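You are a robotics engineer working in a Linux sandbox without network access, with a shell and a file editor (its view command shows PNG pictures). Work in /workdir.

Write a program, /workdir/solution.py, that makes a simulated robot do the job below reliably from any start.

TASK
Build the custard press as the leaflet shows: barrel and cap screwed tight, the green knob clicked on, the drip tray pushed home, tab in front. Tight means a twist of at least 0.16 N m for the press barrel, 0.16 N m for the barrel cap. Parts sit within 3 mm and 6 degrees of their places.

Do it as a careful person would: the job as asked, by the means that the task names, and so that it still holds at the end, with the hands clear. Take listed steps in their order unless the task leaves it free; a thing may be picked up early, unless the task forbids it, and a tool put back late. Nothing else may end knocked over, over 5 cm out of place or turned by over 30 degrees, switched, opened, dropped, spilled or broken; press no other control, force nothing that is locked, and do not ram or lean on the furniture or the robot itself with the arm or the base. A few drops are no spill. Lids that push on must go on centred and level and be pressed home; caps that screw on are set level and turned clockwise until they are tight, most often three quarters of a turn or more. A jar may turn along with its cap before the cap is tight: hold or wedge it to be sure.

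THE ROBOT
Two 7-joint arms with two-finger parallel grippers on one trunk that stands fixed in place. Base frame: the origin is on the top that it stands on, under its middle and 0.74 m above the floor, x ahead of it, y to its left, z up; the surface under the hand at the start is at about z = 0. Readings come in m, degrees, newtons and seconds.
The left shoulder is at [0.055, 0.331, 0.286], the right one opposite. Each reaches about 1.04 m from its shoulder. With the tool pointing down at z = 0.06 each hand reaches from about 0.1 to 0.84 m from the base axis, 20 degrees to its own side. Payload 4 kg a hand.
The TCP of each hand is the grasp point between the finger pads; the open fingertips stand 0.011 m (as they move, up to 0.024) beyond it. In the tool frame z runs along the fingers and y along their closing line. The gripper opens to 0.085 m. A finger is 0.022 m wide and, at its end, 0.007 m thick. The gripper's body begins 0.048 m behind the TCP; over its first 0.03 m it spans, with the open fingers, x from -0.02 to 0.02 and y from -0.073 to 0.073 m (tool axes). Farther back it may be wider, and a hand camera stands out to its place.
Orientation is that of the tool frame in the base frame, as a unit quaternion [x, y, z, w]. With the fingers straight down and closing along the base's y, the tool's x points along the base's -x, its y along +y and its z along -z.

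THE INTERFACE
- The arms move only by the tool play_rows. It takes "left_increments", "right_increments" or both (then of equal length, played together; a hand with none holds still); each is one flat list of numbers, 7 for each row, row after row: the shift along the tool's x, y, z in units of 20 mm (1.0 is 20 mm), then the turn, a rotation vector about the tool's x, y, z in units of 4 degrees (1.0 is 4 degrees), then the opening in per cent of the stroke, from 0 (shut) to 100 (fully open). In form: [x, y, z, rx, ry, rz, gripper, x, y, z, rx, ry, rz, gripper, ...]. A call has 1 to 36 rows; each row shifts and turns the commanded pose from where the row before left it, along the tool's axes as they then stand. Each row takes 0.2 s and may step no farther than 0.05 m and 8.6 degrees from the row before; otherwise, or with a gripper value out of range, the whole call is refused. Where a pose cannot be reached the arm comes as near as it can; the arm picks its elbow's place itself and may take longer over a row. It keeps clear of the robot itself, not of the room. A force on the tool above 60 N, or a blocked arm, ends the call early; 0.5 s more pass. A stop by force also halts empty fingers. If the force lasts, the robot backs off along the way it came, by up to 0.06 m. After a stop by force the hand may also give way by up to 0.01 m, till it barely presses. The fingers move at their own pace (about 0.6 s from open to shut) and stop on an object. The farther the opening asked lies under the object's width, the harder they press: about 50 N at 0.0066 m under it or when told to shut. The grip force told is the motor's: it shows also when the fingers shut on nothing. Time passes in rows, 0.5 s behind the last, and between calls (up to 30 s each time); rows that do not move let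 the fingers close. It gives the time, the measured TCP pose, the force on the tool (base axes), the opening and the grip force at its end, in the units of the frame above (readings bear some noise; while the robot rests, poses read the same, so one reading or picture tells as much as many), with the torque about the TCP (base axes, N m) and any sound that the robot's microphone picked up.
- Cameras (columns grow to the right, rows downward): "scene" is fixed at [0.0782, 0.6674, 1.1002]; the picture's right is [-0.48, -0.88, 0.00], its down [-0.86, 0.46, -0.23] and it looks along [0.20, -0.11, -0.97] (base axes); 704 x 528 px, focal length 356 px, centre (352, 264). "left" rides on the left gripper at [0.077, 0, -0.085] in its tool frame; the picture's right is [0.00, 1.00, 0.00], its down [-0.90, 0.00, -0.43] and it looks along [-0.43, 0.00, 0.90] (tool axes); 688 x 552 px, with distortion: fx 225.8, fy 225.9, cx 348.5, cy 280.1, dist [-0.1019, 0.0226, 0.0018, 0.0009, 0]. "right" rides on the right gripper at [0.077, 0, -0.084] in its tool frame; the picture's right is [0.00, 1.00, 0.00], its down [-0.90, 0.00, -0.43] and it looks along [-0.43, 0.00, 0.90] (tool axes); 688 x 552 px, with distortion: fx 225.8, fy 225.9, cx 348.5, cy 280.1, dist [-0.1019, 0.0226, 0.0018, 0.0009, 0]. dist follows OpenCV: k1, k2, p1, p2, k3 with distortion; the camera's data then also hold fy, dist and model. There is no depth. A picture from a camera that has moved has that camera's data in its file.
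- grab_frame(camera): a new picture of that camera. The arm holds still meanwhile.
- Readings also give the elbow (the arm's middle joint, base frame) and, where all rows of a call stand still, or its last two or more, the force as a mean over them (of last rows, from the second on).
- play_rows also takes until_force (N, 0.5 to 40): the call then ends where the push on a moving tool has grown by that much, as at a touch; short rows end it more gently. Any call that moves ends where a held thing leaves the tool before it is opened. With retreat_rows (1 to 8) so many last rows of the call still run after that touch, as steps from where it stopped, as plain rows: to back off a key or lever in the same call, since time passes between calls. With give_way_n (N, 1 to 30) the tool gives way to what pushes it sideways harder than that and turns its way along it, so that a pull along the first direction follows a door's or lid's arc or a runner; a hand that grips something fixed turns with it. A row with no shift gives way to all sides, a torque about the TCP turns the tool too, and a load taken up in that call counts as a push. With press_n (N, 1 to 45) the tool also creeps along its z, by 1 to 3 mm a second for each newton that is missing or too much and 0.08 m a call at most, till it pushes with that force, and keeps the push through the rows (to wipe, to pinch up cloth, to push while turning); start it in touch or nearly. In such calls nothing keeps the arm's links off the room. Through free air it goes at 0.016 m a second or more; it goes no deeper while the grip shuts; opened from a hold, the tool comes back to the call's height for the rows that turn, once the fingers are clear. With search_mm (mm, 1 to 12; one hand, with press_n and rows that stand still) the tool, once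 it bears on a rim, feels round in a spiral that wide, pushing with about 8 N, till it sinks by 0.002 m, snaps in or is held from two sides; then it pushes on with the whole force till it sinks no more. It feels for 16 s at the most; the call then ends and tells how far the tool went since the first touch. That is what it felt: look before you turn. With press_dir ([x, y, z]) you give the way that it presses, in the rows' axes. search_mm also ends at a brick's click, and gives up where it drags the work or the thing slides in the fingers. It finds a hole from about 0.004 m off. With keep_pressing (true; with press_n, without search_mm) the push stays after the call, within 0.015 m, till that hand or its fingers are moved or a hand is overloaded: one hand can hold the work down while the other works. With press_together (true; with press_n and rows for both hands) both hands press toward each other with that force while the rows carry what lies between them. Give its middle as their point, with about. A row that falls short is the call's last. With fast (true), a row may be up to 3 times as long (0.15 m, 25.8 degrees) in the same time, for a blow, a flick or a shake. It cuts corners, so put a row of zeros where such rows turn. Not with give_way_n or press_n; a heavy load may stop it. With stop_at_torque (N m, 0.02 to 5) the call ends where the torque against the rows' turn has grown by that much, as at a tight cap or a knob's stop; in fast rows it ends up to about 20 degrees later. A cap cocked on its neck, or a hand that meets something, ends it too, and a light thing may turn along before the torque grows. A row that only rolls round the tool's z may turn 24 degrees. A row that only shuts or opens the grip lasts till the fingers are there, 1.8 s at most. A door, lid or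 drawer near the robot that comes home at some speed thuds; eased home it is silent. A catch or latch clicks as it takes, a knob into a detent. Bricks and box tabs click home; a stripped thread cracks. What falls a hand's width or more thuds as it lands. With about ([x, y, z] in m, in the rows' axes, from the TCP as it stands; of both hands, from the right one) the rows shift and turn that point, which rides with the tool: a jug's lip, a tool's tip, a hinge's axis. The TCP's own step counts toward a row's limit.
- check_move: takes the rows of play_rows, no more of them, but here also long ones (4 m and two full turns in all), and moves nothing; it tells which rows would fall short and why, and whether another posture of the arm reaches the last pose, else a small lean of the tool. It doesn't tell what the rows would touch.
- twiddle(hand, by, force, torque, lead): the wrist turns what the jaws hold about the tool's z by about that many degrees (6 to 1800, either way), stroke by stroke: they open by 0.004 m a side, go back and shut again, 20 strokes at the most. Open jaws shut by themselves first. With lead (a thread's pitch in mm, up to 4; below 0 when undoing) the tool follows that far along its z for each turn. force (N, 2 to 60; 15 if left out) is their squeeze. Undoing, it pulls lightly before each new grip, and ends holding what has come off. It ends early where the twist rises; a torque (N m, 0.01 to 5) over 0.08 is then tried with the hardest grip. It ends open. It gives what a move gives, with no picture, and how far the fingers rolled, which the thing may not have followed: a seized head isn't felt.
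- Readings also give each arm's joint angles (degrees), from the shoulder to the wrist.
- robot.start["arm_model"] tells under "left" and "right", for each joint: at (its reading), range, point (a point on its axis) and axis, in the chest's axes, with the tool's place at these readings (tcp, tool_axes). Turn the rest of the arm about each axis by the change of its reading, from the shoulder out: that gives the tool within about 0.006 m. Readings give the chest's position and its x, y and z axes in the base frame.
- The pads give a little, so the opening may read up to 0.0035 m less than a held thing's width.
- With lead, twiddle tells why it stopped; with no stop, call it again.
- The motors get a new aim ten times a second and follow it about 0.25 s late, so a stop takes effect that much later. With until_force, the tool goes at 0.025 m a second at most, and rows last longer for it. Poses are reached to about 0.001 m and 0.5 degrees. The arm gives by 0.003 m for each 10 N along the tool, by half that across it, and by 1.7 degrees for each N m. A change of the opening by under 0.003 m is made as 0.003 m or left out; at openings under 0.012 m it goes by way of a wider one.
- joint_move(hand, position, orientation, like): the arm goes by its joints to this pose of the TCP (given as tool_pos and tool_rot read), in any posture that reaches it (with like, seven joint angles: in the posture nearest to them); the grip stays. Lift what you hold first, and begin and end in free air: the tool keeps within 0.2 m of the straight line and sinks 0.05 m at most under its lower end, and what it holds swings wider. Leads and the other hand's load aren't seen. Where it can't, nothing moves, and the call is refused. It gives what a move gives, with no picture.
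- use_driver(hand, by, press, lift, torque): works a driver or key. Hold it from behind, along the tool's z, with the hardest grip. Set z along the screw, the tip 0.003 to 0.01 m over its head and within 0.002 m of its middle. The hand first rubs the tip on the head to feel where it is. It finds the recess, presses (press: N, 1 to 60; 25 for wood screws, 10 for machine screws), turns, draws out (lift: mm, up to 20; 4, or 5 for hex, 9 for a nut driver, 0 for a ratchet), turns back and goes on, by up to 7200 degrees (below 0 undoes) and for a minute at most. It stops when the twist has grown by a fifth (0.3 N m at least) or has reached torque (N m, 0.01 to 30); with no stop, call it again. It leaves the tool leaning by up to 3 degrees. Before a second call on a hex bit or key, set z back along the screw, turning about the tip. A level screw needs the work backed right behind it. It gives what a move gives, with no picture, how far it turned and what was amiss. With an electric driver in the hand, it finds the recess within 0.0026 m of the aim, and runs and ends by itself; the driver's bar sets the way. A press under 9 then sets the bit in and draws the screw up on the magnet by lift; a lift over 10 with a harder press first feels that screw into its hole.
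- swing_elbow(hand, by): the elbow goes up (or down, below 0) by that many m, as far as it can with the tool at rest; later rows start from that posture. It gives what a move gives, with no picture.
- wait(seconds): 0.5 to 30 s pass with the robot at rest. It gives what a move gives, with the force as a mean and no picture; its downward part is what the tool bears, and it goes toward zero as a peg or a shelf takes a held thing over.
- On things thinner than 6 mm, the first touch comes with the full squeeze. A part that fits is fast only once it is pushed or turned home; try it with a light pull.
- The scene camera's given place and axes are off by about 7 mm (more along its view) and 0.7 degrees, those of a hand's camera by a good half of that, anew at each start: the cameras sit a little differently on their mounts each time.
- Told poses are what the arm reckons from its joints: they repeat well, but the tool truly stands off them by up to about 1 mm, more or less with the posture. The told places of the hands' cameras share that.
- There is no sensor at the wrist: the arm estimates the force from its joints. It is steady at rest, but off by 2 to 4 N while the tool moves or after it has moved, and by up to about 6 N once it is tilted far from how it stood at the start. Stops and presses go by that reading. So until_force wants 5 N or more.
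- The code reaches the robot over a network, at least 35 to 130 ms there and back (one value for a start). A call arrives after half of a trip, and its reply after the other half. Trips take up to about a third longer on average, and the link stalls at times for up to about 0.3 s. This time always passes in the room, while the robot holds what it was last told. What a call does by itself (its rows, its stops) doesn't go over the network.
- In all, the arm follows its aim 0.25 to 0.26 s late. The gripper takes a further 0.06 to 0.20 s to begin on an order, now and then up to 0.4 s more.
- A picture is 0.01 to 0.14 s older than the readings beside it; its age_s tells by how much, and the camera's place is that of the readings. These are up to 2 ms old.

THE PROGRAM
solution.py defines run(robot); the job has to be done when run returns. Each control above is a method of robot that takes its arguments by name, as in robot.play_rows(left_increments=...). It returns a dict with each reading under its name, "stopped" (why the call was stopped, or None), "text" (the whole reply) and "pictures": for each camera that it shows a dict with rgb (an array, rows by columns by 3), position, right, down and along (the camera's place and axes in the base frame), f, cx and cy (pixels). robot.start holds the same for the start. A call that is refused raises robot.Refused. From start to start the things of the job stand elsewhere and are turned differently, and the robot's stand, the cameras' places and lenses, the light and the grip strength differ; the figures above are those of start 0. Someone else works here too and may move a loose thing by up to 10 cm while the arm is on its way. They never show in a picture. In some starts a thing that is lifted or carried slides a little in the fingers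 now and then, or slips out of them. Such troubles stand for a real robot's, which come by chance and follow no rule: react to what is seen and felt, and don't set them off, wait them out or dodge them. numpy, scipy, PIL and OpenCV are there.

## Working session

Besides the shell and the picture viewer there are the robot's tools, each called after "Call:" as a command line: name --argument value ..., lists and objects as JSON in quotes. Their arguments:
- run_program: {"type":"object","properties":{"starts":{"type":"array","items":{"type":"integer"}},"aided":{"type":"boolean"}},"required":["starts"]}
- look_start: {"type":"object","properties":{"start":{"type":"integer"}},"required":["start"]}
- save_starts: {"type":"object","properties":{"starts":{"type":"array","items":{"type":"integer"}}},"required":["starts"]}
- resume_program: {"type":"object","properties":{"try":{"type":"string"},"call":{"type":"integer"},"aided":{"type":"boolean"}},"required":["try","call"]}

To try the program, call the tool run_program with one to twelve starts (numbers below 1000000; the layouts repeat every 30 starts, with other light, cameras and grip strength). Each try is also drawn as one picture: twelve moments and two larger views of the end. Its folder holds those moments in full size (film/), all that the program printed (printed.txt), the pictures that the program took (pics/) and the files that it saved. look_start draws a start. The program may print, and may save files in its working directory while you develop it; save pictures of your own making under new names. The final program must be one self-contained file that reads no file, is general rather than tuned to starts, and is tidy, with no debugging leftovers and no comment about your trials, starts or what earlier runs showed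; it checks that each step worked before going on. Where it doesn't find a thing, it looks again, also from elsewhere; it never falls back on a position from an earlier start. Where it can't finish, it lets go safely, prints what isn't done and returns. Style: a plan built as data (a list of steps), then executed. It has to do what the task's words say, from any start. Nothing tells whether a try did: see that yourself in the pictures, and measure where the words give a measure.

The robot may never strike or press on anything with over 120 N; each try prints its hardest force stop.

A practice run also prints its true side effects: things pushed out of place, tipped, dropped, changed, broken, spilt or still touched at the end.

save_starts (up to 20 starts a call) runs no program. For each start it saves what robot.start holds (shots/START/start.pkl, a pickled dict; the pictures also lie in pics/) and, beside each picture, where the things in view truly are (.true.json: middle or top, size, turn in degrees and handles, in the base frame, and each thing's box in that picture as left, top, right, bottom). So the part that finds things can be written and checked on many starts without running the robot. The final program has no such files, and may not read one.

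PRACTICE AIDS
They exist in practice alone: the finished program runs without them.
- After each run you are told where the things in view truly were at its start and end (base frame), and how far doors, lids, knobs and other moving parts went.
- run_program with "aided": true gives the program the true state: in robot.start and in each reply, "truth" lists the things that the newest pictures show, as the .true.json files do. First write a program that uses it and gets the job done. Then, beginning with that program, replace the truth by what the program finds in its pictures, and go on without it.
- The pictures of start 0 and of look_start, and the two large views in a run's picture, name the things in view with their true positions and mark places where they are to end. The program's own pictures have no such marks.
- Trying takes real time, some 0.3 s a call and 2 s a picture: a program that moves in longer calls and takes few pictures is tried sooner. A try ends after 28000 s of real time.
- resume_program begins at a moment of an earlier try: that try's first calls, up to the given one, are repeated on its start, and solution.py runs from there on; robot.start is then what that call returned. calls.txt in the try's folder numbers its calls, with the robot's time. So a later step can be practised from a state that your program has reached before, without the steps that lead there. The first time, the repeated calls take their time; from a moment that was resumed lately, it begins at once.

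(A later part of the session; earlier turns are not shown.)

```bash
cd /workdir && cat src/50_arm.py
```

```text
# ----------------------------------------------------------------------------
# The arms
# ----------------------------------------------------------------------------

STROKE = 0.085


def fingertip(width):
    """How far the fingertips stand beyond the TCP at this opening."""
    return np.sqrt(0.057 ** 2 - (width / 2 - 0.005) ** 2) - 0.0325


def hand_spheres(width):
    """Spheres (x, y, z, radius; tool axes) that cover the pads, and those that cover the rest."""
    tip, half, knuckle = fingertip(width) / MM, width / 2 / MM, 50 + 130 * width
    pads = [(x, half + y, tip - 1.5, 1.5) for x in (-9.5, -3, 3, 9.5) for y in (1.5, 5.5)]
    pads += [(x, half + 7, tip - back, 7) for x in (-4.5, 4.5) for back in (10, 20, 30)]
    body = [(x, y, z, 13) for x in (-8, 8) for y, z in
            ((half + 14, tip - 46), ((half + 14 + knuckle) / 2, tip / 2 - 53), (knuckle, -60), (knuckle, -80))]
    body += [(0, 14, -68, 22), (-42, 4, -98, 21), (82, 8, -98, 21), (58, 28, -148, 28), (52, 0, -125, 28)]
    body += [(0, 0, -z, 42 if z < 200 else 48) for z in range(115, 330, 35)]
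    return [np.vstack([group, np.multiply(group, [1, -1, 1, 1])]) * MM for group in (pads, body)]


class Arm:
    """One arm with its gripper: what it can reach, and how it is moved."""

    def __init__(self, link, name):
        self.link, self.name = link, name
        model, chest = link.readings["arm_model"][name], np.array(link.readings["chest position"])
        self.points, self.axes, self.ranges = model["point"] + chest, np.array(model["axis"]), np.array(model["range"])
        self.first_angles, self.first_pose = model["at"], frame(model["tcp"] + chest, np.transpose(model["tool_axes"]))
        base, shoulder, _, elbow, _, wrist, _ = self.points
        self.shoulder = np.r_[base[:2], shoulder[2]]
        self.upper, self.fore, self.hand = norm(np.diff([shoulder, elbow, wrist, self.first_pose[:3, 3]], axis=0), axis=1)
        self.aim, self.opening = self.pose, self.width

    def reading(self, what):
        return np.array(self.link.readings[f"{self.name}_{what}"], float)

    @property
    def pose(self):
        return frame(self.reading("tool_pos"), Rotation.from_quat(self.reading("tool_rot")).as_matrix())

    @property
    def width(self):
        return float(self.reading("gripper_width"))

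    # Reach

    def links(self, angles):
        """How far each link has moved since the start at these joint angles, from the shoulder out."""
        moves = (frame(point) @ turn(axis, change) @ frame(-point)
                 for point, axis, change in zip(self.points, self.axes, angles - self.first_angles))
        return np.array(list(itertools.accumulate(moves, np.matmul)))

    def forward(self, angles):
        """The tool pose at these joint angles."""
        return self.links(angles)[-1] @ self.first_pose

    def solve(self, pose, angles):
        """The joint angles for this tool pose that lie nearest to the given ones."""
        for _ in range(12):
            links = self.links(angles)
            tool = links[-1] @ self.first_pose
            axes, points = (np.einsum("nij,nj->ni", links[:, :3, :3], ways) for ways in (self.axes, self.points))
            slopes = np.c_[np.cross(axes, tool[:3, 3] - points - links[:, :3, 3]), self.hand * axes]
            error = np.r_[(pose - tool)[:3, 3], self.hand * np.radians(tool[:3, :3] @ rotation_between(tool, pose))]
            step = np.degrees(slopes @ np.linalg.solve(slopes.T @ slopes + 1e-4 * np.eye(6), error))
            angles = np.clip(angles + step / max(1, norm(step) / 20), *(0.99 * self.ranges.T))
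        return angles

    def bones(self, poses):
        """Elbow and wrist for tool poses, with the elbow straight above the arm's line."""
        wrist = poses[..., :3, 3] - self.hand * poses[..., :3, 2]
        span = np.clip(norm(wrist - self.shoulder, axis=-1, keepdims=True), 0.15, self.upper + self.fore)
        out = unit(wrist - self.shoulder)
        along = (self.upper ** 2 - self.fore ** 2 + span ** 2) / (2 * span)
        rise = np.sqrt(np.maximum(self.upper ** 2 - along ** 2, 0))
        return self.shoulder + along * out + rise * unit(Z - out * out[..., 2:]), wrist

    def posture(self, poses):
        """Roughly the joint angles for tool poses with the elbow up, joint by joint."""
        elbow, wrist = self.bones(poses)
        upper, fore, tool = elbow - self.shoulder, unit(wrist - elbow), poses[..., :3, 2]
        side = unit(np.cross(Z, wrist - self.shoulder))
        hinge = unit(np.cross(fore, tool) + 0.3 * side)
        return np.array([swept(side, Y, Z), swept(Z, upper, side), 0 * side[..., 0], swept(upper, fore, side),
                         swept(side, hinge, fore), swept(fore, tool, hinge), swept(hinge, -poses[..., :3, 1], tool)])

    def strain(self, poses):
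        """For tool poses: near 0 in an easy posture, above 1 where the joints come to the ends of their ranges."""
        bearing, _, _, _, swivel, bend, roll = np.abs(self.posture(poses))
        out = self.bones(poses)[1] - self.shoulder
        radius = norm(out[..., :2], axis=-1)
        nearest = np.hypot(radius, np.maximum(out[..., 2], 0))
        return np.max([(0.29 - nearest) / 0.036, (norm(out, axis=-1) - 0.66) / 0.058, (0.22 - radius) / 0.06,
                       (bearing - 100) / 35, (bend - 95) / 17, (30 - bend) / 35, (swivel - 40) / 70,
                       (roll - 90) / 62, 0 * radius], axis=0)

    def polar(self, bearing, radius, height, yaw=0, pitch=0):
        """The tool pose at this height with the wrist at this bearing and radius from the arm's base."""
        pose = pointing_down((0, 0, 0), bearing + yaw, pitch)
        pose[:3, 3] = self.shoulder + radius * toward(bearing) + self.hand * pose[:3, 2]
        pose[2, 3] = height
        return pose

    # Moving

    def rows(self, path, step, spin):
        """The rows that take the commanded pose along the path, easing in and out."""
        path = [self.aim, *path]
        lengths = [max(norm(b[:3, 3] - a[:3, 3]) / step, norm(rotation_between(a, b)) / spin, 1e-6)
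                   for a, b in zip(path, path[1:])]
        marks = np.r_[0, np.cumsum(lengths)]
        count = np.arange(np.ceil(marks[-1]) + 2 * (marks[-1] > 1.5 and step > 0.005))
        pace = np.minimum(1, np.minimum(count + 1, count[::-1] + 1) / 3) if step > 0.005 else count * 0 + 1
        rows, last = [], self.aim
        for mark in np.cumsum(pace) / pace.sum() * marks[-1]:
            i = min(np.searchsorted(marks, mark), len(lengths))
            pose = between(path[i - 1], path[i], (mark - marks[i - 1]) / lengths[i - 1])
            rows.append([*(inv(last) @ pose)[:3, 3] / 0.02, *rotation_between(last, pose) / 4, self.percent])
            last = pose
        return rows

    @property
    def percent(self):
        return float(np.clip(100 * self.opening / STROKE, 0, 100))

    def play(self, rows, **options):
        """Play rows; tells whether they ran to their end."""
        for first in range(0, len(rows), 36):
            flat = [float(v) for row in rows[first:first + 36] for v in row]
            if self.link.call("play_rows", **{f"{self.name}_increments": flat}, **options)["stopped"]:
                return False
        return True

    def follow(self, path, step=0.035, spin=7.5, **options):
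        """Move through the poses; tells whether the tool got to the last one."""
        return self.arrived(path[-1], self.play(self.rows(path, step, spin), **options))

    def travel(self, goal):
        """Turn the joints evenly to these angles, in short stages; tells whether they got there."""
        start = self.reading("joint angles")
        for angles in np.linspace(start, goal, int(np.abs(goal - start)[:6].max() / 40) + 2)[1:]:
            pose = self.forward(angles)
            try:
                reply = self.link.call("joint_move", hand=self.name, position=pose[:3, 3].tolist(), like=angles.tolist(),
                                       orientation=Rotation.from_matrix(pose[:3, :3]).as_quat().tolist())
                self.arrived(pose, not reply["stopped"])
            except self.link.robot.Refused:
                self.follow([pose])
            if self.link.readings["stopped"]:
                return False
        return True

    def arrived(self, goal, done):
        """Whether the tool is at the goal. The commanded pose is not told, so it is drawn toward the measured one."""
        pose = self.pose
        there = done and norm(pose[:3, 3] - goal[:3, 3]) < 0.005 and norm(rotation_between(pose, goal)) < 2
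        self.aim = between(goal, pose, 0.35) if there else pose
        return there

    def set_opening(self, width):
        self.opening = width
        self.play([[0] * 6 + [self.percent]])

    def press(self, force, rows, **options):
        """Push straight down with this force for so many rows."""
        down = [float(v) for v in -self.aim[2, :3]]
        self.play([[0] * 6 + [self.percent]] * rows, press_n=force, press_dir=down, **options)
        self.aim = self.pose

    def twiddle(self, **options):
        """Turn what the jaws hold; tells why it stopped."""
        stopped = self.link.call("twiddle", hand=self.name, **options)["stopped"]
        self.aim, self.opening = self.pose, self.width
        return stopped or ""


class Link:
    """The robot, with its newest readings and the sounds that it has heard."""

    def __init__(self, robot):
        self.robot, self.readings, self.heard = robot, dict(robot.start), ""

    def call(self, control, **arguments):
        reply = getattr(self.robot, control)(**arguments)
        self.readings.update(reply)
        self.heard += " ".join(re.findall(r"heard:(.*)", reply["text"]))
        return reply
```

```bash
cd /workdir && cat src/60_planner.py
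```

```text
# ----------------------------------------------------------------------------
# Choosing grips and ways. A load is a held part with its pose in the tool's frame.
# ----------------------------------------------------------------------------

HOVER = 0.06
FROM_ABOVE = [shift(z=share * HOVER) for share in (0.3, 0.65, 1)]
EYE = np.array([0.077, 0, -0.085])

Grip = namedtuple("Grip", "cost pose width opening")
Transfer = namedtuple("Transfer", "cost grip pick target")
Goal = namedtuple("Goal", "poses approach steepest")


def wall_grips(part):
    """The ways to take a soft ring by its wall, with one finger inside it.

    A hand that leans outward gets best round the wall of a ring on a peg. A hand that has to lean
    over a flat top takes the wall with the lower corners of its pads.
    """
    _, y, z, _, width, _ = np.multiply(part.pinches[0], MM)
    for (cost, lean), yaw in itertools.product(((0, 12), (0.5, 18), (1, 0), (2, 24)), (0, 180)):
        pose = shift(0, y - width / 2, z) @ turn(X, -lean) @ pointing_down((0, width / 2, fingertip(width)), yaw)
        yield Grip(cost, pose, width, width + 0.008)
    for pitch, side in itertools.product((12, -12, 22, -22, 32, -32), (1, -1)):
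        corner = pointing_down(np.array([4.5 * np.sign(pitch), 19.4 * side, 2.8]) * MM, 0, pitch)
        yield Grip(3 + abs(pitch) / 10, corner @ shift(x=-0.011 * np.sign(pitch), z=-fingertip(0.007)), 0.007, 0.017)


def grips(part):
    """The ways to hold a part, the best first, each with the tool's pose in the part's frame."""
    if part is RING:
        return list(wall_grips(part))
    found = []
    for rank, (x, y, z, yaw, width, reach) in enumerate(part.pinches):
        for pitch, share in itertools.product((0, *range(-155, 160, 10)), (1, 0.35)):
            pose = pointing_down(np.array([x, y, z]) * MM, yaw, pitch) @ shift(z=share * reach * MM - fingertip(width * MM))
            body = hand_spheres(width * MM)[1]
            if (part.shape.distance(carry(pose, body[:, :3])) - body[:, 3]).min() > 2 * MM:
                cost = abs(pitch) / 25 + (pitch != 0) + 4 * (share < 1) + (0, 1.5, 3.5, 1.5)[rank]
                found.append(Grip(cost, pose, width * MM, min(STROKE, (width + 16) * MM)))
    return sorted(found, key=lambda grip: grip.cost)


def spun(part, poses):
    """The poses that are as good as these: a round part may be turned about its axis."""
    return np.array([pose @ turn(Z, spin) for pose in poses for spin in range(0, 360 if part.round else 1, 10)])


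def on_table(poses):
    return Goal(poses, FROM_ABOVE, 180)


class Planner:
    """Rates tool poses by reach and by room, among the things whose poses are known."""

    def __init__(self, arm, poses):
        self.arm, self.poses = arm, poses
        self.clutter, self.failed = None, []

    def solids(self, *skip):
        return [(part.shape, pose) for part, pose in self.poses.items() if part not in skip]

    def room(self, centres, radii, skip=()):
        """The least gap of each set of spheres to the things, up to 0.04 m."""
        solids = self.solids(*skip) + [(POLE, shift(x=-0.05)), (POLE_FOOT, np.eye(4))]
        solids.append((OTHER_ARM, frame(self.arm.shoulder * [1, -1, 0])))
        if LEAFLET in self.poses:
            solids.append((WALL, self.poses[LEAFLET]))
        radii, gaps = np.broadcast_to(radii, centres.shape[:-1]), np.full(centres.shape[:-1], 0.04)
        for shape, pose in solids:
            near = norm(centres - carry(pose, shape.middle), axis=-1) < shape.radius + radii + 0.04
            if near.any():
                gaps[near] = np.minimum(gaps[near], shape.distance(carry(inv(pose), centres[near])) - radii[near])
        return gaps.min(-1)

    def gaps(self, tools, opening, skip=(), load=None):
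        """For tool poses: the gaps to the things and to the table, and how deep they go into clutter."""
        spheres = np.vstack(hand_spheres(opening))
        if load:
            skin = carry(load[1], load[0].shape.skin)
            skin = skin[::len(skin) // 80 + 1]
            spheres = np.vstack([spheres, np.c_[skin, np.full(len(skin), 2 * MM)]])
        centres = np.einsum("nij,kj->nki", tools[:, :3, :3], spheres[:, :3]) + tools[:, None, :3, 3]
        elbow, wrist = self.arm.bones(tools)
        centres = np.concatenate([centres, np.linspace(wrist, elbow, 6, axis=1)[:, 1:4]], 1)
        radii = np.r_[spheres[:, 3], [0.055] * 3]
        depth = self.clutter.depth(centres, radii) if self.clutter else np.zeros(len(tools))
        return self.room(centres, radii, skip), (centres[..., 2] - radii).min(1), depth

    def rate(self, tools, opening, part=None, approach=FROM_ABOVE, tight=False):
        """The cost of working at each tool pose, with the way back along the tool and along the approach.

        With tight, the margins that a plan keeps for reach and room may be used up.
        """
        most_strain, least_gap = (1.15, -MM) if tight else (1, 0.5 * MM)
        stages = [tools @ shift(z=-back) for back in (0, 0.015, 0.035, HOVER)] + [move @ tools for move in approach]
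        strain = self.arm.strain(np.array(stages)).max(0)
        cost = np.full(len(tools), np.inf)
        good = (strain < most_strain) & (tools[:, 2, 2] < 0.1)
        if good.any():
            gap, height, depth = (values.reshape(len(stages), -1) for values in
                                  self.gaps(np.vstack([stage[good] for stage in stages]), opening, (part,)))
            gap, lean = gap.min(0), 1 + tools[good, 2, 2]
            cost[good] = np.where(np.minimum(gap, height.min(0)) > least_gap, 0, np.inf)
            cost[good] += 2 * strain[good] ** 2 + 3 * np.maximum(1 - gap / 0.015, 0) ** 2 + 250 * depth.max(0) + lean
        for pose in self.failed:
            cost += 3 * np.exp(-(norm(tools[:, :3, 3] - pose[:3, 3], axis=1) / 0.02) ** 2
                               - 3 * (1 - np.abs(tools[:, :3, 1] @ pose[:3, 1])))
        return cost

    def placing(self, part, hold, width, goal, tight=False):
        """For a part held like this: the cost of the best of the goal's poses, and that pose."""
        targets = spun(part, goal.poses)
        costs = self.rate(targets @ hold, width + 0.008, part, goal.approach, tight)
        return costs.min(), targets[costs.argmin()]

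    def transfer(self, part, start, goal):
        """The best way to bring the part from this pose to the goal in one grip, or None."""
        best = Transfer(np.inf, None, None, None)
        for grip in grips(part):
            if grip.cost < best.cost and angle(grip.pose[:3, 2], -Z) < goal.steepest + 1:
                picks = spun(part, [start]) @ grip.pose
                costs = grip.cost + self.rate(picks, grip.opening, part)
                if costs.min() < best.cost:
                    cost, target = self.placing(part, grip.pose, grip.width, goal)
                    if cost + costs.min() < best.cost:
                        best = Transfer(cost + costs.min(), grip, picks[costs.argmin()], target)
        return best if best.grip else None

    def free_spots(self, part, near, count=6):
        """Places on the table with room to set the part down, apart from each other, the best first."""
        spots = np.array([self.arm.shoulder * [1, 1, 0] + radius * toward(bearing)
                          for radius in np.arange(0.25, 0.6, 0.03) for bearing in range(-70, 100, 5)])
        centres, radius = spots[:, None] + 0.01 * Z, 0.06
        room = self.room(centres, radius, (part,)) - self.clutter.depth(centres, radius + 0.03)
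        costs = -room + 0.06 * norm(spots - near, axis=1) + 0.15 * np.abs(norm(spots - self.arm.shoulder, axis=1) - 0.48)
        costs[room < min(part.shape.radius, 0.055) + 0.012 - radius] = np.inf
        while count and np.isfinite(costs.min()):
            spot, count = spots[costs.argmin()], count - 1
            costs[norm(spots - spot, axis=1) < 0.07] = np.inf
            yield spot

    def stopover(self, part, goal):
        """A transfer to a free spot, from where the part gets to the goal or can at least be stood upright."""
        start = self.poses[part]
        for tilt in part.tilts[:2]:
            options = []
            for spot in self.free_spots(part, start[:3, 3]):
                onward = on_table([frame(spot)]) if tilt else goal
                yaws = range(0, 360, 30) if tilt or not part.round else [0]
                for pose in (frame(spot) @ turn(Z, yaw) @ part.resting(tilt) for yaw in yaws):
                    if (second := self.transfer(part, pose, onward)) and (
                            first := self.transfer(part, start, on_table([pose]))):
                        options.append(first._replace(cost=first.cost + second.cost))
                if len(options) > 2:
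                    break
            if options:
                return min(options, key=lambda option: option.cost)
        return None

    def push(self, face, stroke):
        """The best pose for the shut fingers at the end of a push on an upright face along its y, or None."""
        pads, tools, costs = hand_spheres(0.0)[0], [], []
        for yaw, back, side in itertools.product(range(0, 360, 30), range(0, 50, 12), range(-45, 46, 15)):
            tool = turn(Y, side) @ turn(X, back) @ pointing_down((0, 0, 0), yaw) @ shift(z=-fingertip(0))
            centres = carry(tool, pads[:, :3])
            tools.append(face @ shift(y=-(centres[:, 1] + pads[:, 3])[centres[:, 2] < 0.018].max()) @ tool)
            costs.append((back + 1.5 * abs(side)) / 20 + (yaw % 180 != 90) + (yaw % 90 != 0))
        for share in (0, 0.5, 1):
            costs = costs + self.rate(frame(-share * stroke * face[:3, 1]) @ np.array(tools), 0.0, TRAY)
        return tools[costs.argmin()] if np.isfinite(costs.min()) else None

    def route(self, goal, opening, load=None, lowest=0.0):
        """A way to the goal: straight up, across by the joints as low as there is room, and straight down.

        Gives the pose at the top of the first stretch and the joint angles at the end of the second.
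        """
        arm, least, way = self.arm, np.inf, None
        ends, first = (arm.aim, goal), arm.reading("joint angles")
        from_ends = np.minimum(np.arange(25), np.arange(25)[::-1])
        for level in np.arange(min(max(lowest, min(pose[2, 3] for pose in ends)), 0.43), 0.44, 0.02):
            tops = [shift(z=max(0, level - pose[2, 3])) @ pose for pose in ends]
            first, last = arm.solve(tops[0], first), arm.solve(tops[1], arm.posture(tops[1]))
            tools = np.array([arm.forward(angles) for angles in np.linspace(first, last, 25)])
            gap, height, depth = self.gaps(tools, opening, load[:1] if load else (), load)
            wanted = np.minimum(0.02, min(gap[0], gap[-1]) + 0.004 * from_ends)
            lack = max((wanted - MM - gap).max(), (0.01 - height).max(), depth[2:-2].max(),
                       norm((tools[[0, -1]] - tops)[:, :3, 3], axis=1).max() - 2 * MM)
            if lack < least:
                least, way = lack, (tops[0], last)
            if lack <= 0:
                break
        return way

    def viewpoints(self, point, distance, opening, load=None, skip=()):
        """Tool poses from which the camera has the point in clear sight at about that distance, and their costs."""
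        tools = np.array([pointing_down(point, yaw, pitch) @ frame(-EYE - (distance + more) * unit(slant))
                          for slant in ((-0.25, 0, 1), (-0.15, 0.4, 1), (-0.15, -0.4, 1)) for more in (0, 0.08)
                          for pitch in (0, -20, 20) for yaw in range(0, 360, 20)])
        strain = np.maximum(self.arm.strain(tools), self.arm.strain(shift(z=0.03) @ tools))
        tools, strain = tools[strain < 0.9], strain[strain < 0.9]
        gap, height, depth = self.gaps(tools, opening, load[:1] if load else (), load)
        eyes = tools[:, :3, :3] @ EYE + tools[:, :3, 3]
        hidden = sum(shape.hides(carry(inv(pose), eyes), carry(inv(pose), point))
                     for shape, pose in self.solids(*skip) + [(ARM_BASE, frame(self.arm.shoulder * [1, 1, 0]))])
        costs = (strain ** 2 + 3 * (1 + tools[:, 2, 2]) + 8 * norm(eyes - point, axis=1) + 3 * hidden
                 + 30 * np.maximum(0.135 - height, 0))
        good = (gap > 0.02) & (height > 0.03) & (depth <= 0)
        return tools[good], costs[good], eyes[good]
```

```bash
cd /workdir && cat src/70_worker.py | sed -n 1,330p
```

```text
# ----------------------------------------------------------------------------
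# The worker: the left arm with its camera, and what it knows of the table
# ----------------------------------------------------------------------------

# Tool poses (see Arm.polar) from which the camera takes in all that the arm can reach.
SURVEY = ([(bearing, 0.22, 0.31, 0, -12) for bearing in (90, 58, 26, -6, -38, -70)]
          + [(bearing, 0.3, 0.31, -90, 0) for bearing in (-35, 5, 45, 85)])
TABLE_AREA = (-0.1, -0.4), (0.82, 1.08)

# Joint angles that draw the right hand in and then put it behind its own shoulder.
RIGHT_ARM_PARKING = [(50, -17, 0, 111, 0, 86, 90), (89, -24, -35, 110, -13, 90, 119)]

SURE, FAIR = 0.5, 0.33


class Trouble(Exception):
    """Something did not go as it should; the step is worth another attempt."""


def apart(part, a, b):
    """How far two poses of a part are from each other: the distance, and the angle that matters."""
    turned = angle(a[:3, 2], b[:3, 2]) if part.round else norm(rotation_between(a, b))
    return norm(carry(a, part.shape.middle) - carry(b, part.shape.middle)), turned


def unless_askew(part, sighting, askew):
    """The sighting, unless a tilted one fits clearly better and lies clearly elsewhere."""
    if askew.quality <= sighting.quality + 0.15:
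        return sighting
    if sighting.quality < FAIR:
        return askew
    distance, turned = apart(part, sighting.pose, askew.pose)
    return askew if distance > 3 * MM or turned > 4 else sighting


class Worker:
    """Moves, looks and keeps track of the things."""

    def __init__(self, robot):
        self.link = Link(robot)
        self.arm = Arm(self.link, "left")
        self.poses, self.seated, self.lost, self.guides = {}, {}, {}, {}
        self.planner = Planner(self.arm, self.poses)
        self.mount, self.table = None, np.array([139.0, 161.0, 142.0])
        self.load = self.traced = self.first_held = self.origin = None
        self.trail, self.bumped = [], False

    # Moving

    def move(self, path, **options):
        there = self.arm.follow(path, **options)
        if not there and not self.link.readings["stopped"] and norm((self.arm.aim - path[-1])[:3, 3]) < 0.03:
            there = self.arm.follow(path[-1:], step=0.005)
        if not there:
            raise Trouble(self.link.readings["stopped"] or "the arm fell short")

    def go(self, goal):
        """Travel to a tool pose; an empty hand passes above all that may stand in its way."""
        lowest = 0.17 if not self.load and norm((goal - self.arm.aim)[:3, 3]) > 0.05 else 0
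        top, angles = self.planner.route(goal, max(self.arm.opening, self.arm.width), self.load, lowest)
        self.move([top])
        if not self.arm.travel(angles):
            raise Trouble(self.link.readings["stopped"])
        self.move([goal])

    def feel(self, goal, step=0.002, force=6):
        """Move till the tool is at the goal or touches something; tells whether the way was free."""
        self.arm.follow([goal], step=step, until_force=force)
        self.mind_load()
        return not self.link.readings["stopped"]

    def mind_load(self):
        if "left the tool" in (self.link.readings["stopped"] or ""):
            raise Trouble("the part slipped out of the fingers")

    def settle(self, goal):
        """Take out what error a move has left."""
        for _ in range(3):
            error = inv(self.arm.pose) @ goal
            if norm(error[:3, 3]) > 0.25 * MM or norm(rotation_between(np.eye(4), error)) > 0.15:
                self.move([self.arm.aim @ error], step=0.005)

    def park_other_arm(self):
        other = Arm(self.link, "right")
        other.set_opening(0.0)
        if not all(other.travel(np.array(angles)) for angles in RIGHT_ARM_PARKING):
            raise Trouble("the right arm did not get out of the way")

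    # Looking

    def look(self):
        picture = self.link.call("grab_frame", camera="left")["pictures"]["left"]
        if self.mount is None:
            self.mount = inv(self.arm.pose) @ camera_pose(picture)
        if (colour := table_colour(picture["rgb"])) is not None:
            self.table = colour
        return View(picture, self.arm.pose, self.arm.width, self.table, self.mount)

    def survey(self):
        views = []
        for values in SURVEY:
            self.go(self.arm.polar(*values))
            views.append(self.look())
        return views

    def observe(self, point, part, count=2, distance=0.22):
        """Pictures of the part that is thought to be at this point, from different sides."""
        if not self.load:
            self.arm.opening = STROKE
        tools, costs, eyes = self.planner.viewpoints(point, distance, max(self.arm.opening, self.arm.width), self.load, [part])
        if not len(tools):
            raise Trouble(f"there is no place to see the {part.name} from")
        views = []
        for _ in range(count):
            chosen = np.argmin(costs + 0.4 * norm(tools[:, :3, 0] - self.arm.aim[:3, 0], axis=1)
                               + norm(tools[:, :3, 3] - self.arm.aim[:3, 3], axis=1))
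            self.go(tools[chosen])
            views.append(self.look())
            costs = costs + 3 * np.exp(-(norm(eyes - eyes[chosen], axis=1) / 0.11) ** 2)
            costs = costs + 0.3 * (count > 2) * (1 + tools[:, :3, 0] @ tools[chosen, :3, 0]) ** 2
        return views

    def solids(self, *skip):
        """All that may hide or bear a part."""
        solids = self.planner.solids(*skip) + [(ARM_BASE, frame(self.arm.shoulder * [1, side, 0])) for side in (1, -1)]
        if self.load and self.load[0] not in skip:
            solids.append((self.load[0].shape, self.arm.pose @ self.load[1]))
        return solids + [(POLE_FOOT, np.eye(4))]

    def note(self, part, pose):
        self.poses[part] = pose
        if part is STAND:
            self.poses.update({other: pose @ seat for other, seat in self.seated.items()})

    def riders(self, part):
        """The part, with what moves along with it."""
        return [part, *self.seated] if part is STAND else [part, RING] if part is HOLDER else [part]

    def in_sight(self, part, view):
        """The share of the part that the view should show."""
        return view.open_to(carry(self.poses[part], part.paint), self.solids(*self.riders(part))).mean()

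    def confirm(self, part, views, deadband=0.0):
        """Whether the part is where it was, within a centimetre; its pose is brought up to date."""
        pose, solids = self.poses[part], self.solids(part)
        sighting = fit(part, pose, views, solids)
        if sighting.quality < SURE:
            sighting = best([sighting, fit_near(part, [pose], views, solids)])
        if sighting.quality < SURE and part is STAND:
            deadband = 0.004
        if sighting.quality >= FAIR and apart(part, pose, sighting.pose)[0] >= deadband:
            self.note(part, sighting.pose)
        return sighting.quality >= FAIR

    def sightings(self, part, field):
        """Sightings of a part on the table or, failing that, on top of something; the best first."""
        solids, found = self.solids(*self.riders(part)), []
        for heights in ([0.043, 0] if part is RING else [0], [0.013, 0.035, 0.066] if part.pinches else []):
            if best(found).quality < FAIR + 0.05:
                for height, tilt in itertools.product(heights, part.tilts):
                    for sighting in field.search(part, shift(z=height) @ part.resting(tilt), solids):
                        doubt = 0.5 if height and overlaps(part, sighting.pose, solids) else 0.05 * bool(tilt or height)
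                        found.append(sighting._replace(quality=sighting.quality * (1 - doubt)))
        return sorted(found, key=lambda sighting: -sighting.quality)

    def locate(self, part, views, point, hints=()):
        """Search the pictures for the part, round the point and at the hinted poses; tells whether it is there."""
        sighting, solids = best(self.sightings(part, Field(views, point[:2] - 0.18, point[:2] + 0.18))), self.solids(part)
        if part is TRAY and sighting.quality:
            sighting = best([sighting, fit(part, sighting.pose @ turn(Z, 180), views, solids)])
        if part.pinches:
            askew = [fit(part, pose, views, solids, **FREELY) for pose in hints]
            if sighting.quality:
                askew += [fit(part, sighting.pose, views, solids, **FREELY),
                          fit_near(part, leaning(part, sighting.pose), views, solids, **FREELY)]
            level = [fit(part, pose, views, solids, LEVEL) for pose in hints]
            sighting = unless_askew(part, best([sighting, *level]), best(askew))
        elif part in self.poses:
            sighting = best([sighting, fit(part, self.poses[part], views, solids)])
        if sighting.quality >= FAIR:
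            self.note(part, sighting.pose)
        return sighting.quality >= FAIR

    def review(self, views, point, *skip):
        """Follow the things round the point that have been moved since they were last seen."""
        for part in list(self.poses):
            points = carry(self.poses[part], part.paint)
            if part in (*skip, *self.seated, LEAFLET) or norm((points - point)[:, :2], axis=1).min() > 0.15:
                continue
            clear = [view for view in views if self.in_sight(part, view) > 0.8]
            if clear and not self.confirm(part, clear, deadband=0.004):
                self.locate(part, views, points.mean(0))

    def refresh(self):
        """Survey the table anew and follow all that has moved; gives the survey."""
        field = Field(self.survey(), *TABLE_AREA)
        for part in [part for part in self.poses if part not in (*self.seated, LEAFLET)]:
            views = field.best_views(part, self.poses[part], self.solids(*self.riders(part)))
            if views and not self.confirm(part, views, deadband=0.004):
                if (sighting := best(self.sightings(part, field))).quality >= FAIR + 0.1:
                    self.note(part, sighting.pose)
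        return field

    def suspects(self, part, sightings):
        """The points within reach where the sightings suggest that the part is."""
        points = [carry(sighting.pose, part.shape.middle) for sighting in sightings if sighting.quality > 0.12]
        own, other = (self.arm.shoulder[:2] * [1, side] for side in (1, -1))
        return [point for point in points if norm(point[:2] - own) < 0.7 and norm(point[:2] - other) > 0.2][:5]

    def leads(self, part, first):
        """Points where the part may be: those at hand, then those that a new survey suggests."""
        yield from first
        if not self.load:
            field = self.refresh()
            if self.begun(part):
                yield carry(self.begun(part)[-1], part.shape.middle)
            yield from self.suspects(part, self.sightings(part, field))

    def begun(self, part):
        """If the fitting of this part has begun: the poses along its guide, up to its seat."""
        return [self.poses[STAND] @ frame(point) for point in self.guides.get(part, ())]

    def find(self, part, points=None, hints=()):
        """Look at the part from close by, wherever it now is."""
        if points is None:
            points = [carry(self.poses[part], part.shape.middle) if part in self.poses else self.lost[part]]
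        for point in self.leads(part, points):
            views = self.observe(point, part, distance=0.3 if part is STAND else 0.22)
            self.review(views, point, part)
            if self.locate(part, views, point, [*hints, *self.begun(part)[::-7]]):
                return
        raise Trouble(f"the {part.name} is nowhere in sight")

    def take_stock(self):
        """Survey the table, fit the camera's mount on the stand, and find everything."""
        self.poses.clear()
        self.planner.clutter = None
        views = self.survey()
        field = Field(views, *TABLE_AREA)
        stand = best(fit(STAND, sighting.pose, views, reaches=(6, 4, 3, 2, 1.5), mount_play=MOUNT_PLAY)
                     for sighting in field.search(STAND, STAND.resting(0), self.solids(), count=3))
        if stand.quality < FAIR:
            raise Trouble("the stand is nowhere in sight")
        field = self.calibrate(stand, views)
        for part in (LEAFLET, HOLDER):
            seen = [sighting.pose for sighting in self.sightings(part, field) if sighting.quality >= FAIR]
            if seen:
                self.note(part, min(seen, key=lambda pose: norm(pose[:3, 3] - stand.pose[:3, 3])))
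        self.planner.clutter = Clutter(field, self.solids())
        close = self.observe(carry(stand.pose, STAND.shape.middle), STAND, count=4)
        self.locate(STAND, close, stand.pose[:3, 3])
        if fit(STAND, self.poses[STAND], close, mount_play=MOUNT_PLAY).quality < SURE:
            raise Trouble("the stand is not where it was")
        moved = apart(STAND, stand.pose, self.poses[STAND])[0] > 0.004
        field = self.calibrate(fit(STAND, self.poses[STAND], close + views * (not moved), mount_play=MOUNT_PLAY), views)
        for part in (RING, BLUE_NOZZLE, KNOB, CAP, COLLAR, TRAY, BARREL, PISTON, STEEL_NOZZLE):
            sightings = self.sightings(part, field)
            if best(sightings).quality >= SURE:
                self.note(part, sightings[0].pose)
            else:
                self.find(part, self.suspects(part, sightings))
        self.planner.clutter = Clutter(field, self.solids())

    def calibrate(self, stand, views):
        """Adopt a sighting of the stand with its camera mount; gives the survey as it then looks."""
        self.mount = stand.mount
        self.note(STAND, stand.pose)
        for view in views:
            view.correct(self.mount)
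        return Field(views, *TABLE_AREA)


class Assembler(Worker):
    """Picks parts up and fits them."""

    # Holding

    def grasp(self, part, transfer):
        """Come down round the part, looking on the way, and close the fingers on it."""
        hold = inv(self.poses[part]) @ transfer.pick
        self.arm.opening = transfer.grip.opening
        self.go(transfer.pick @ shift(z=-HOVER))
        view = self.look()
        if not self.confirm(part, [view]):
            raise Trouble(f"the {part.name} is no longer where it was")
        self.review([view], transfer.pick[:3, 3], part)
        pick = self.poses[part] @ hold
        if not np.isfinite(self.planner.rate(pick[None], self.arm.opening, part, tight=True)[0]):
            self.planner.failed.append(pick)
            raise Trouble(f"there is no room to take the {part.name} this way")
        self.move([pick @ shift(z=-HOVER)], step=0.005)
        if not self.feel(pick, step=0.005, force=9):
            self.planner.failed.append(pick)
            raise Trouble(f"the hand met something on its way to the {part.name}")
        if not self.confirm(part, [self.look()]):
            raise Trouble(f"the {part.name} is not between the fingers")
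        self.settle(self.poses[part] @ hold)
        if part is RING:
            self.feel(shift(z=-2.3 * MM) @ self.arm.aim, step=0.001)
        self.arm.set_opening(0.0)
        if abs(self.arm.width - transfer.grip.width) > min(0.005, 0.6 * transfer.grip.width):
            self.planner.failed.append(pick)
            raise Trouble(f"the fingers did not close on the {part.name}")
        view = self.look()
        pose = fit(part, self.poses[part], [view], play=GRIPPED, axes=view.tool[:3, :3]).pose
        self.traced = copy.copy(part)
        self.traced.shape = Tracing(part.shape, pose, view)
        if part.colour in ("grey", "black"):
            self.traced.colour = "any"
        self.first_held = inv(view.tool) @ pose
        self.load, self.origin = (part, self.first_held), self.poses.pop(part)

    def pick(self, part, transfer):
        self.grasp(part, transfer)
        self.lift()
        self.inspect(self.look())

    def lift(self):
        """Lift the load a little. The tray is first drawn out from under the stand's deck."""
        (part, held), stand, path = self.load, self.poses[STAND], [shift(z=0.007) @ self.arm.aim]
        x, y, z = carry(inv(stand) @ self.arm.aim @ held, part.shape.skin).T
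        under = (abs(x) < 0.045) & (abs(y) < 0.045) & (z < 0.04)
        if part is TRAY and under.any():
            path.append(frame(-(y[under].max() + 0.048) * stand[:3, 1]) @ path[0])
        self.move([*path, shift(z=0.023) @ path[-1]], step=0.005)

    def inspect(self, view):
        """See how the load now sits in the fingers."""
        part, held = self.load
        sighting = follow_in_hand(self.traced, [self.first_held, held], view, self.planner.solids())
```

```bash
cd /workdir && cat src/70_worker.py | sed -n 330,605p; cat src/80_plan.py
```

```text
        sighting = follow_in_hand(self.traced, [self.first_held, held], view, self.planner.solids())
        if sighting.quality < 0.25 or not self.holding():
            raise Trouble(f"the {part.name} is not as it was in the fingers")
        self.load = part, inv(view.tool) @ sighting.pose

    def holding(self):
        """Whether something is between the shut fingers."""
        return self.arm.width > 0.002

    def tool_for(self, pose):
        """The tool pose that puts the load at this pose."""
        return pose @ inv(self.load[1])

    def release(self):
        if self.load:
            part, held = self.load
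            self.load, self.trail, self.poses[part] = None, [], self.arm.pose @ held
            self.arm.set_opening(min(STROKE, self.arm.width + 0.013))
            self.move([self.arm.aim @ shift(z=-HOVER)], step=0.012)

    def set_down(self, poses):
        """Put the load on the table, at the handiest of these poses."""
        part, held = self.load
        above = on_table([shift(z=0.004) @ pose for pose in poses])
        cost, target = self.planner.placing(part, inv(held), self.arm.width, above, tight=True)
        if not np.isfinite(cost):
            raise Trouble(f"there is no place to put the {part.name} down")
        self.go(self.tool_for(shift(z=HOVER) @ target))
        with contextlib.suppress(Trouble):
            self.inspect(self.look())
        self.move([self.tool_for(shift(z=HOVER) @ target)], step=0.005)
        if self.feel(self.tool_for(target), step=0.003):
            self.feel(self.tool_for(shift(z=-0.007) @ target), step=0.001)
        self.release()
        self.poses[part] = shift(z=-0.004) @ target

    # Fitting. A step's points are in the stand's frame.

    def place(self, point):
        return self.poses[STAND] @ frame(np.multiply(point[:3], MM)) @ turn(Y, sum(point[3:]))

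    def goal(self, step):
        *way, end = map(self.place, step.way)
        return Goal([end], [pose @ inv(end) for pose in (*way, between(way[-1], end, 0.5))], step.steepest)

    def fetch(self, step):
        """Take the part in a grip that it can be fitted with, by way of a free spot if need be."""
        for _ in range(4):
            direct = self.planner.transfer(step.part, self.poses[step.part], self.goal(step))
            stopover = None if direct and (direct.cost < 9 or step.part is RING) else self.planner.stopover(step.part, self.goal(step))
            if direct and not (stopover and stopover.cost + 3 < direct.cost):
                return self.pick(step.part, direct)
            if not stopover:
                break
            self.pick(step.part, stopover)
            self.set_down([stopover.target])
            self.find(step.part, hints=[stopover.target])
        raise Trouble(f"there is no way to take the {step.part.name}")

    def aligned(self, point, spin, within):
        """Look whether the load is where it should be at this point over the stand, both as they now are."""
        view = self.look()
        self.inspect(view)
        if self.in_sight(STAND, view) > 0.15 and not self.confirm(STAND, [view]):
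            self.back_out()
            self.find(STAND)
            return False
        distance, turned = apart(self.load[0], view.tool @ self.load[1], self.place(point) @ spin)
        return distance < within and turned < 4

    def advance(self, points, spin):
        """Carry the load through these points over the stand, and remember the way back."""
        path = [self.tool_for(self.place(point) @ spin) for point in points]
        self.trail += path[:1]
        self.move(path, step=0.008)
        self.trail += path[1:]

    def back_out(self):
        """Go straight up to the last point that the load has passed, and back along its way."""
        trail, self.trail = self.trail, []
        if trail:
            self.move([shift(z=max(0, trail[-1][2, 3] - self.arm.aim[2, 3])) @ self.arm.aim], step=0.005)
            self.move(trail[::-1], step=0.008)

    def line_up(self, step):
        """Bring the load along its way till just before the end; gives its turn about its own axis."""
        for _ in range(4):
            part, held = self.load
            cost, target = self.planner.placing(part, inv(held), self.arm.width, self.goal(step), tight=True)
            if not np.isfinite(cost):
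                raise Trouble(f"the {part.name} cannot be fitted in this grip")
            spin = inv(self.place(step.way[-1])) @ target
            self.go(self.tool_for(self.place(step.way[0]) @ spin))
            if self.aligned(step.way[0], spin, 0.012):
                self.advance(step.way[:2], spin)
                if self.aligned(step.way[1], spin, 0.005):
                    self.advance(step.way[1:2], spin)
                    self.settle(self.trail[-1])
                    if len(step.way) > 3:
                        self.advance(step.way[2:-1], spin)
                    return spin
                self.back_out()
        raise Trouble(f"the {step.part.name} does not come to lie in line")

    def height(self):
        """How high the load's underside is, in mm."""
        return (self.arm.pose @ self.load[1])[2, 3] / MM

    def insert(self, step):
        """Lower the load into its guide. If it bears on a rim, feel round for the way in."""
        spin, end = self.line_up(step), step.way[-1]
        corners = np.array([(*end[:2], step.inside), end, step.seat]) * MM
        self.guides[step.part] = np.vstack([np.linspace(a, b, int(norm(b - a) / MM) + 2)
                                            for a, b in zip(corners, corners[1:])])
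        self.feel(self.tool_for(self.place(end) @ spin))
        for force in () if step.part in (TRAY, RING) else (8, 25):
            if self.height() > step.inside:
                self.arm.press(force, 5, search_mm=4)
                self.mind_load()
                self.feel(shift(z=min(0, end[2] - self.height()) * MM) @ self.arm.aim)
        if self.height() > step.inside:
            raise Trouble(f"the {step.part.name} does not go in")

    def press_in(self, step):
        """Let the part go at its seat; one that sits tight is pressed there first."""
        if not self.load:
            return self.press_from_above(step)
        for force in (18, 26, 34, 34):
            if self.height() > step.seat[2] + 3.5:
                self.arm.press(force, 15)
                self.mind_load()
        self.release()

    def press_from_above(self, step):
        """Press the part down with the fingertips on its top."""
        radii, heights = step.part.shape.outline.T
        opening = 2.4 * radii[heights == heights.max()].min()
        top = shift(z=self.poses[step.part][2, 3] + heights.max()) @ self.place((*step.seat[:2], 0))
        tools = np.array([top @ pointing_down((0, 0, fingertip(opening)), yaw) for yaw in range(0, 360, 30)])
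        tool = tools[self.planner.rate(shift(z=2 * MM) @ tools, opening, step.part).argmin()]
        self.arm.opening = opening
        self.go(shift(z=0.05) @ tool)
        self.feel(shift(z=-0.004) @ tool)
        self.arm.press(45, 25)
        self.move([shift(z=HOVER) @ self.arm.aim], step=0.012)

    def centre_ring(self, step):
        """Pinch the ring and the nozzle's flange together from two sides, so that it drops round the boss."""
        self.release()
        tools = np.array([self.place(step.seat) @ pointing_down((0, 0, fingertip(0.047) - 0.006), yaw)
                          for yaw in range(0, 360, 15)])
        costs = np.minimum(self.planner.rate(tools, 0.07, RING), 100)
        first = np.argmin(costs + np.roll(costs, -6))
        for i in (first, (first + 6) % len(tools)):
            if costs[i] < 100:
                self.arm.opening = 0.07
                self.go(shift(z=0.03) @ tools[i])
                if self.feel(tools[i], step=0.004, force=9):
                    self.settle(tools[i])
                    self.arm.set_opening(0.0455)
                    self.arm.set_opening(0.06)
                self.move([shift(z=0.03) @ tools[i]], step=0.012)

    def push_home(self, step):
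        """Slide the tray in as far as the hand has room, then push it the rest of the way with the shut fingers."""
        if self.load:
            tools = np.array([self.tool_for(self.place(point) @ shift(z=MM))
                              for point in np.linspace(step.way[-1], step.seat, 15)])
            free = np.isfinite(self.planner.rate(tools, self.arm.width + 0.02, TRAY, [])).cumprod().sum()
            self.feel(tools[max(free - 2, 0)], step=0.004, force=10)
            self.release()
        seat = self.place(step.seat)
        stroke = 0.01 - (inv(seat) @ self.poses[TRAY])[1, 3]
        push = self.planner.push(seat @ TAB_FACE, stroke)
        if push is None:
            raise Trouble("there is no room to push the tray")

        def short_by(distance):
            return self.place(step.seat) @ shift(y=-distance) @ inv(seat) @ push

        self.arm.opening = 0.0
        self.go(shift(z=0.05) @ short_by(stroke))
        view = self.look()
        if self.in_sight(STAND, view) > 0.15 and not self.confirm(STAND, [view]):
            raise Trouble("the stand is not where it was")
        if self.feel(short_by(stroke), step=0.005, force=9) and self.feel(short_by(0.005), step=0.004):
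            self.feel(short_by(-MM), step=0.001)
        clear = frame(-0.008 * seat[:3, 1]) @ self.arm.aim
        self.move([clear, clear @ shift(z=-HOVER)], step=0.01)

    def screw_tight(self, step):
        """Turn the part clockwise till the twist rises, and try it once more in a new grip."""
        if self.load and (angle(self.arm.pose[:3, 2], -Z) > 2 or norm(self.load[1][:2, 3]) > 0.002):
            self.release()
        if not self.load:
            pose = self.poses[step.part] = shift(z=self.poses[step.part][2, 3]) @ self.place((0, 0, 0))
            transfer = self.planner.transfer(step.part, pose, Goal([pose], FROM_ABOVE, 0))
            if not transfer:
                raise Trouble(f"there is no room to turn the {step.part.name}")
            self.grasp(step.part, transfer)
        self.load, self.poses[step.part] = None, self.place(step.seat)
        stops = 0
        for _ in range(6):
            stopped = self.arm.twiddle(by=1200, force=30, torque=0.25, lead=2)
            stops = stops + 1 if "torque" in stopped else 0
            if stops == 2 or stopped and not stops:
                break
        self.move([self.arm.aim @ shift(z=-HOVER)], step=0.012)
        if stops < 2:
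            raise Trouble(f"the {step.part.name} does not get tight")

    def click_on(self, step):
        """Press the knob till it is heard to snap: in the grip first, then from above with the shut fingers."""
        for force in (20, 34):
            if self.load and "snap" not in self.link.heard:
                self.arm.press(force, 10)
        self.release()
        if "snap" not in self.link.heard:
            self.press_from_above(step)
        if "snap" not in self.link.heard:
            raise Trouble("the knob did not click")

    def check(self, step):
        """See from two sides that the part sits in its place."""
        part = step.part
        views = self.observe(carry(self.place(step.seat), np.multiply(part.pinches[0][:3], MM)), part, distance=0.2)
        if not self.confirm(STAND, views):
            self.find(STAND)
        seat, solids = self.place(step.seat), self.solids(part)
        sighting = unless_askew(part, fit(part, seat, views, solids, LEVEL), fit(part, seat, views, solids, **FREELY))
        sunk = np.clip(seat[2, 3] - sighting.pose[2, 3], 0, 2.5 * MM)
        distance, turned = apart(part, shift(z=-sunk) @ seat, sighting.pose)
        if sighting.quality < FAIR or distance > 2.5 * MM or turned > 5:
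            raise Trouble(f"the {part.name} is not in its place")
        self.seated[part], self.poses[part] = frame(np.multiply(step.seat, MM)), seat

    def assemble(self, step):
        """One attempt at a step, from whatever state an earlier attempt has left."""
        part = step.part
        self.seated.pop(part, None)
        if self.bumped:
            self.refresh()
            self.bumped = False
        self.find(part)
        distance, turned = min((apart(part, self.poses[part], pose) for pose in self.begun(part)), default=(1, 0))
        if distance > step.catch[0] * MM or turned > step.catch[1]:
            self.link.heard = ""
            self.fetch(step)
            self.insert(step)
        step.finish(self, step)
        self.check(step)

    def recover(self):
        """After trouble: back off, and put down what is still held."""
        self.arm.aim, self.bumped = self.arm.pose, "limit" in (self.link.readings["stopped"] or "")
        if self.load:
            part = self.load[0]
            with contextlib.suppress(Trouble):
                if not self.trail and self.arm.aim[2, 3] < 0.1:
                    self.lift()
                self.back_out()
                if self.holding():
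                    spots = [frame(spot) for spot in self.planner.free_spots(part, self.arm.aim[:3, 3])]
                    return self.set_down([self.origin, *spots])
            self.load, self.lost[part] = None, self.arm.pose[:3, 3] * [1, 1, 0]
            self.poses.pop(part, None)
        self.arm.set_opening(min(STROKE, self.arm.width + 0.013))
        if self.arm.aim[2, 3] < 0.27:
            self.arm.follow([self.arm.aim @ shift(z=-HOVER)], step=0.012)

    def withdraw(self):
        """Leave with the hand open, high above the table and away from the press."""
        self.arm.opening = STROKE
        poses = [self.arm.polar(bearing, 0.25, 0.38) for bearing in (-40, 85)]
        centre = self.poses.get(STAND, np.eye(4))[:3, 3]
        self.go(max(poses, key=lambda pose: norm(pose[:3, 3] - centre)))
# ----------------------------------------------------------------------------
# The plan, in the leaflet's order
# ----------------------------------------------------------------------------

# Points are those of a part's underside, in mm in the stand's frame: from the neck's axis on the
# table, x toward the spare hole and y toward the back. A fourth value rolls the part about y.
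# A part is lined up by sight at the first two points of its way and feels down the last stretch.
# Below the height "inside" it is in its guide, and "finish" brings it to its seat.
# "Steepest" is the most that the hand may lean at that.
# A part that is found within "catch" (mm, degrees) of its guide only needs finishing.
Step = namedtuple("Step", "text part way inside seat finish steepest catch",
                  defaults=(Assembler.press_in, 25, (2.5, 5)))


def down(x, entry, end):
    return [(x, 0, entry + 30), (x, 0, entry + 5), (x, 0, end)]


# The tray goes down between the rails with one side first, and is laid against that rail.
TRAY_WAY = [(0, -92, 66), (0, -80, 36), (2.5, -74, 34, -7), (2.5, -74, 17.5, -7), (-1.2, -74, 17.5, -7),
            (-1.2, -74, 12)]
PLAN = [
    Step("drip tray pushed home", TRAY, TRAY_WAY, 16, (0, -5, 11.5), Assembler.push_home, 45, (3.5, 4.5)),
    Step("steel nozzle in the neck", STEEL_NOZZLE, down(0, 74, 51), 59, (0, 0, 49), steepest=65),
    Step("blue nozzle in the spare hole", BLUE_NOZZLE, down(86, 66, 43), 51, (86, 0, 41), steepest=65),
    Step("seal ring on the nozzle", RING, down(0, 85, 84.5), 91.5, (0, 0, 82), Assembler.centre_ring, 35, (10, 25)),
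    Step("barrel screwed tight", BARREL, down(0, 88, 70.5), 76.5, (0, 0, 66.5), Assembler.screw_tight, catch=(5, 5)),
    Step("piston in the barrel", PISTON, down(0, 161.5, 85.5), 157, (0, 0, 88)),
    Step("cap screwed tight", CAP, down(0, 208, 155), 161, (0, 0, 152), Assembler.screw_tight, catch=(5, 5)),
    Step("collar on the rod", COLLAR, down(0, 212, 167.5), 208, (0, 0, 170)),
    Step("knob clicked on", KNOB, down(0, 212, 197), 203, (0, 0, 198), Assembler.click_on, catch=(5, 5)),
]
ATTEMPTS = 6


def persist(worker, action, *arguments):
    """Try an action till it works, clearing up after each failure; tells whether it did."""
    for _ in range(ATTEMPTS):
        try:
            action(*arguments)
            return True
        except (Trouble, worker.link.robot.Refused) as trouble:
            print(f"Trouble: {trouble}.")
            worker.recover()
    return False


def run(robot):
    worker, done = Assembler(robot), []
    if persist(worker, worker.park_other_arm) and persist(worker, worker.take_stock):
        done = list(itertools.takewhile(lambda step: persist(worker, worker.assemble, step), PLAN))
    persist(worker, worker.withdraw)
    left = [step.text for step in PLAN[len(done):]]
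    print("Not done: " + "; ".join(left) + "." if left else "The custard press is built.")
```

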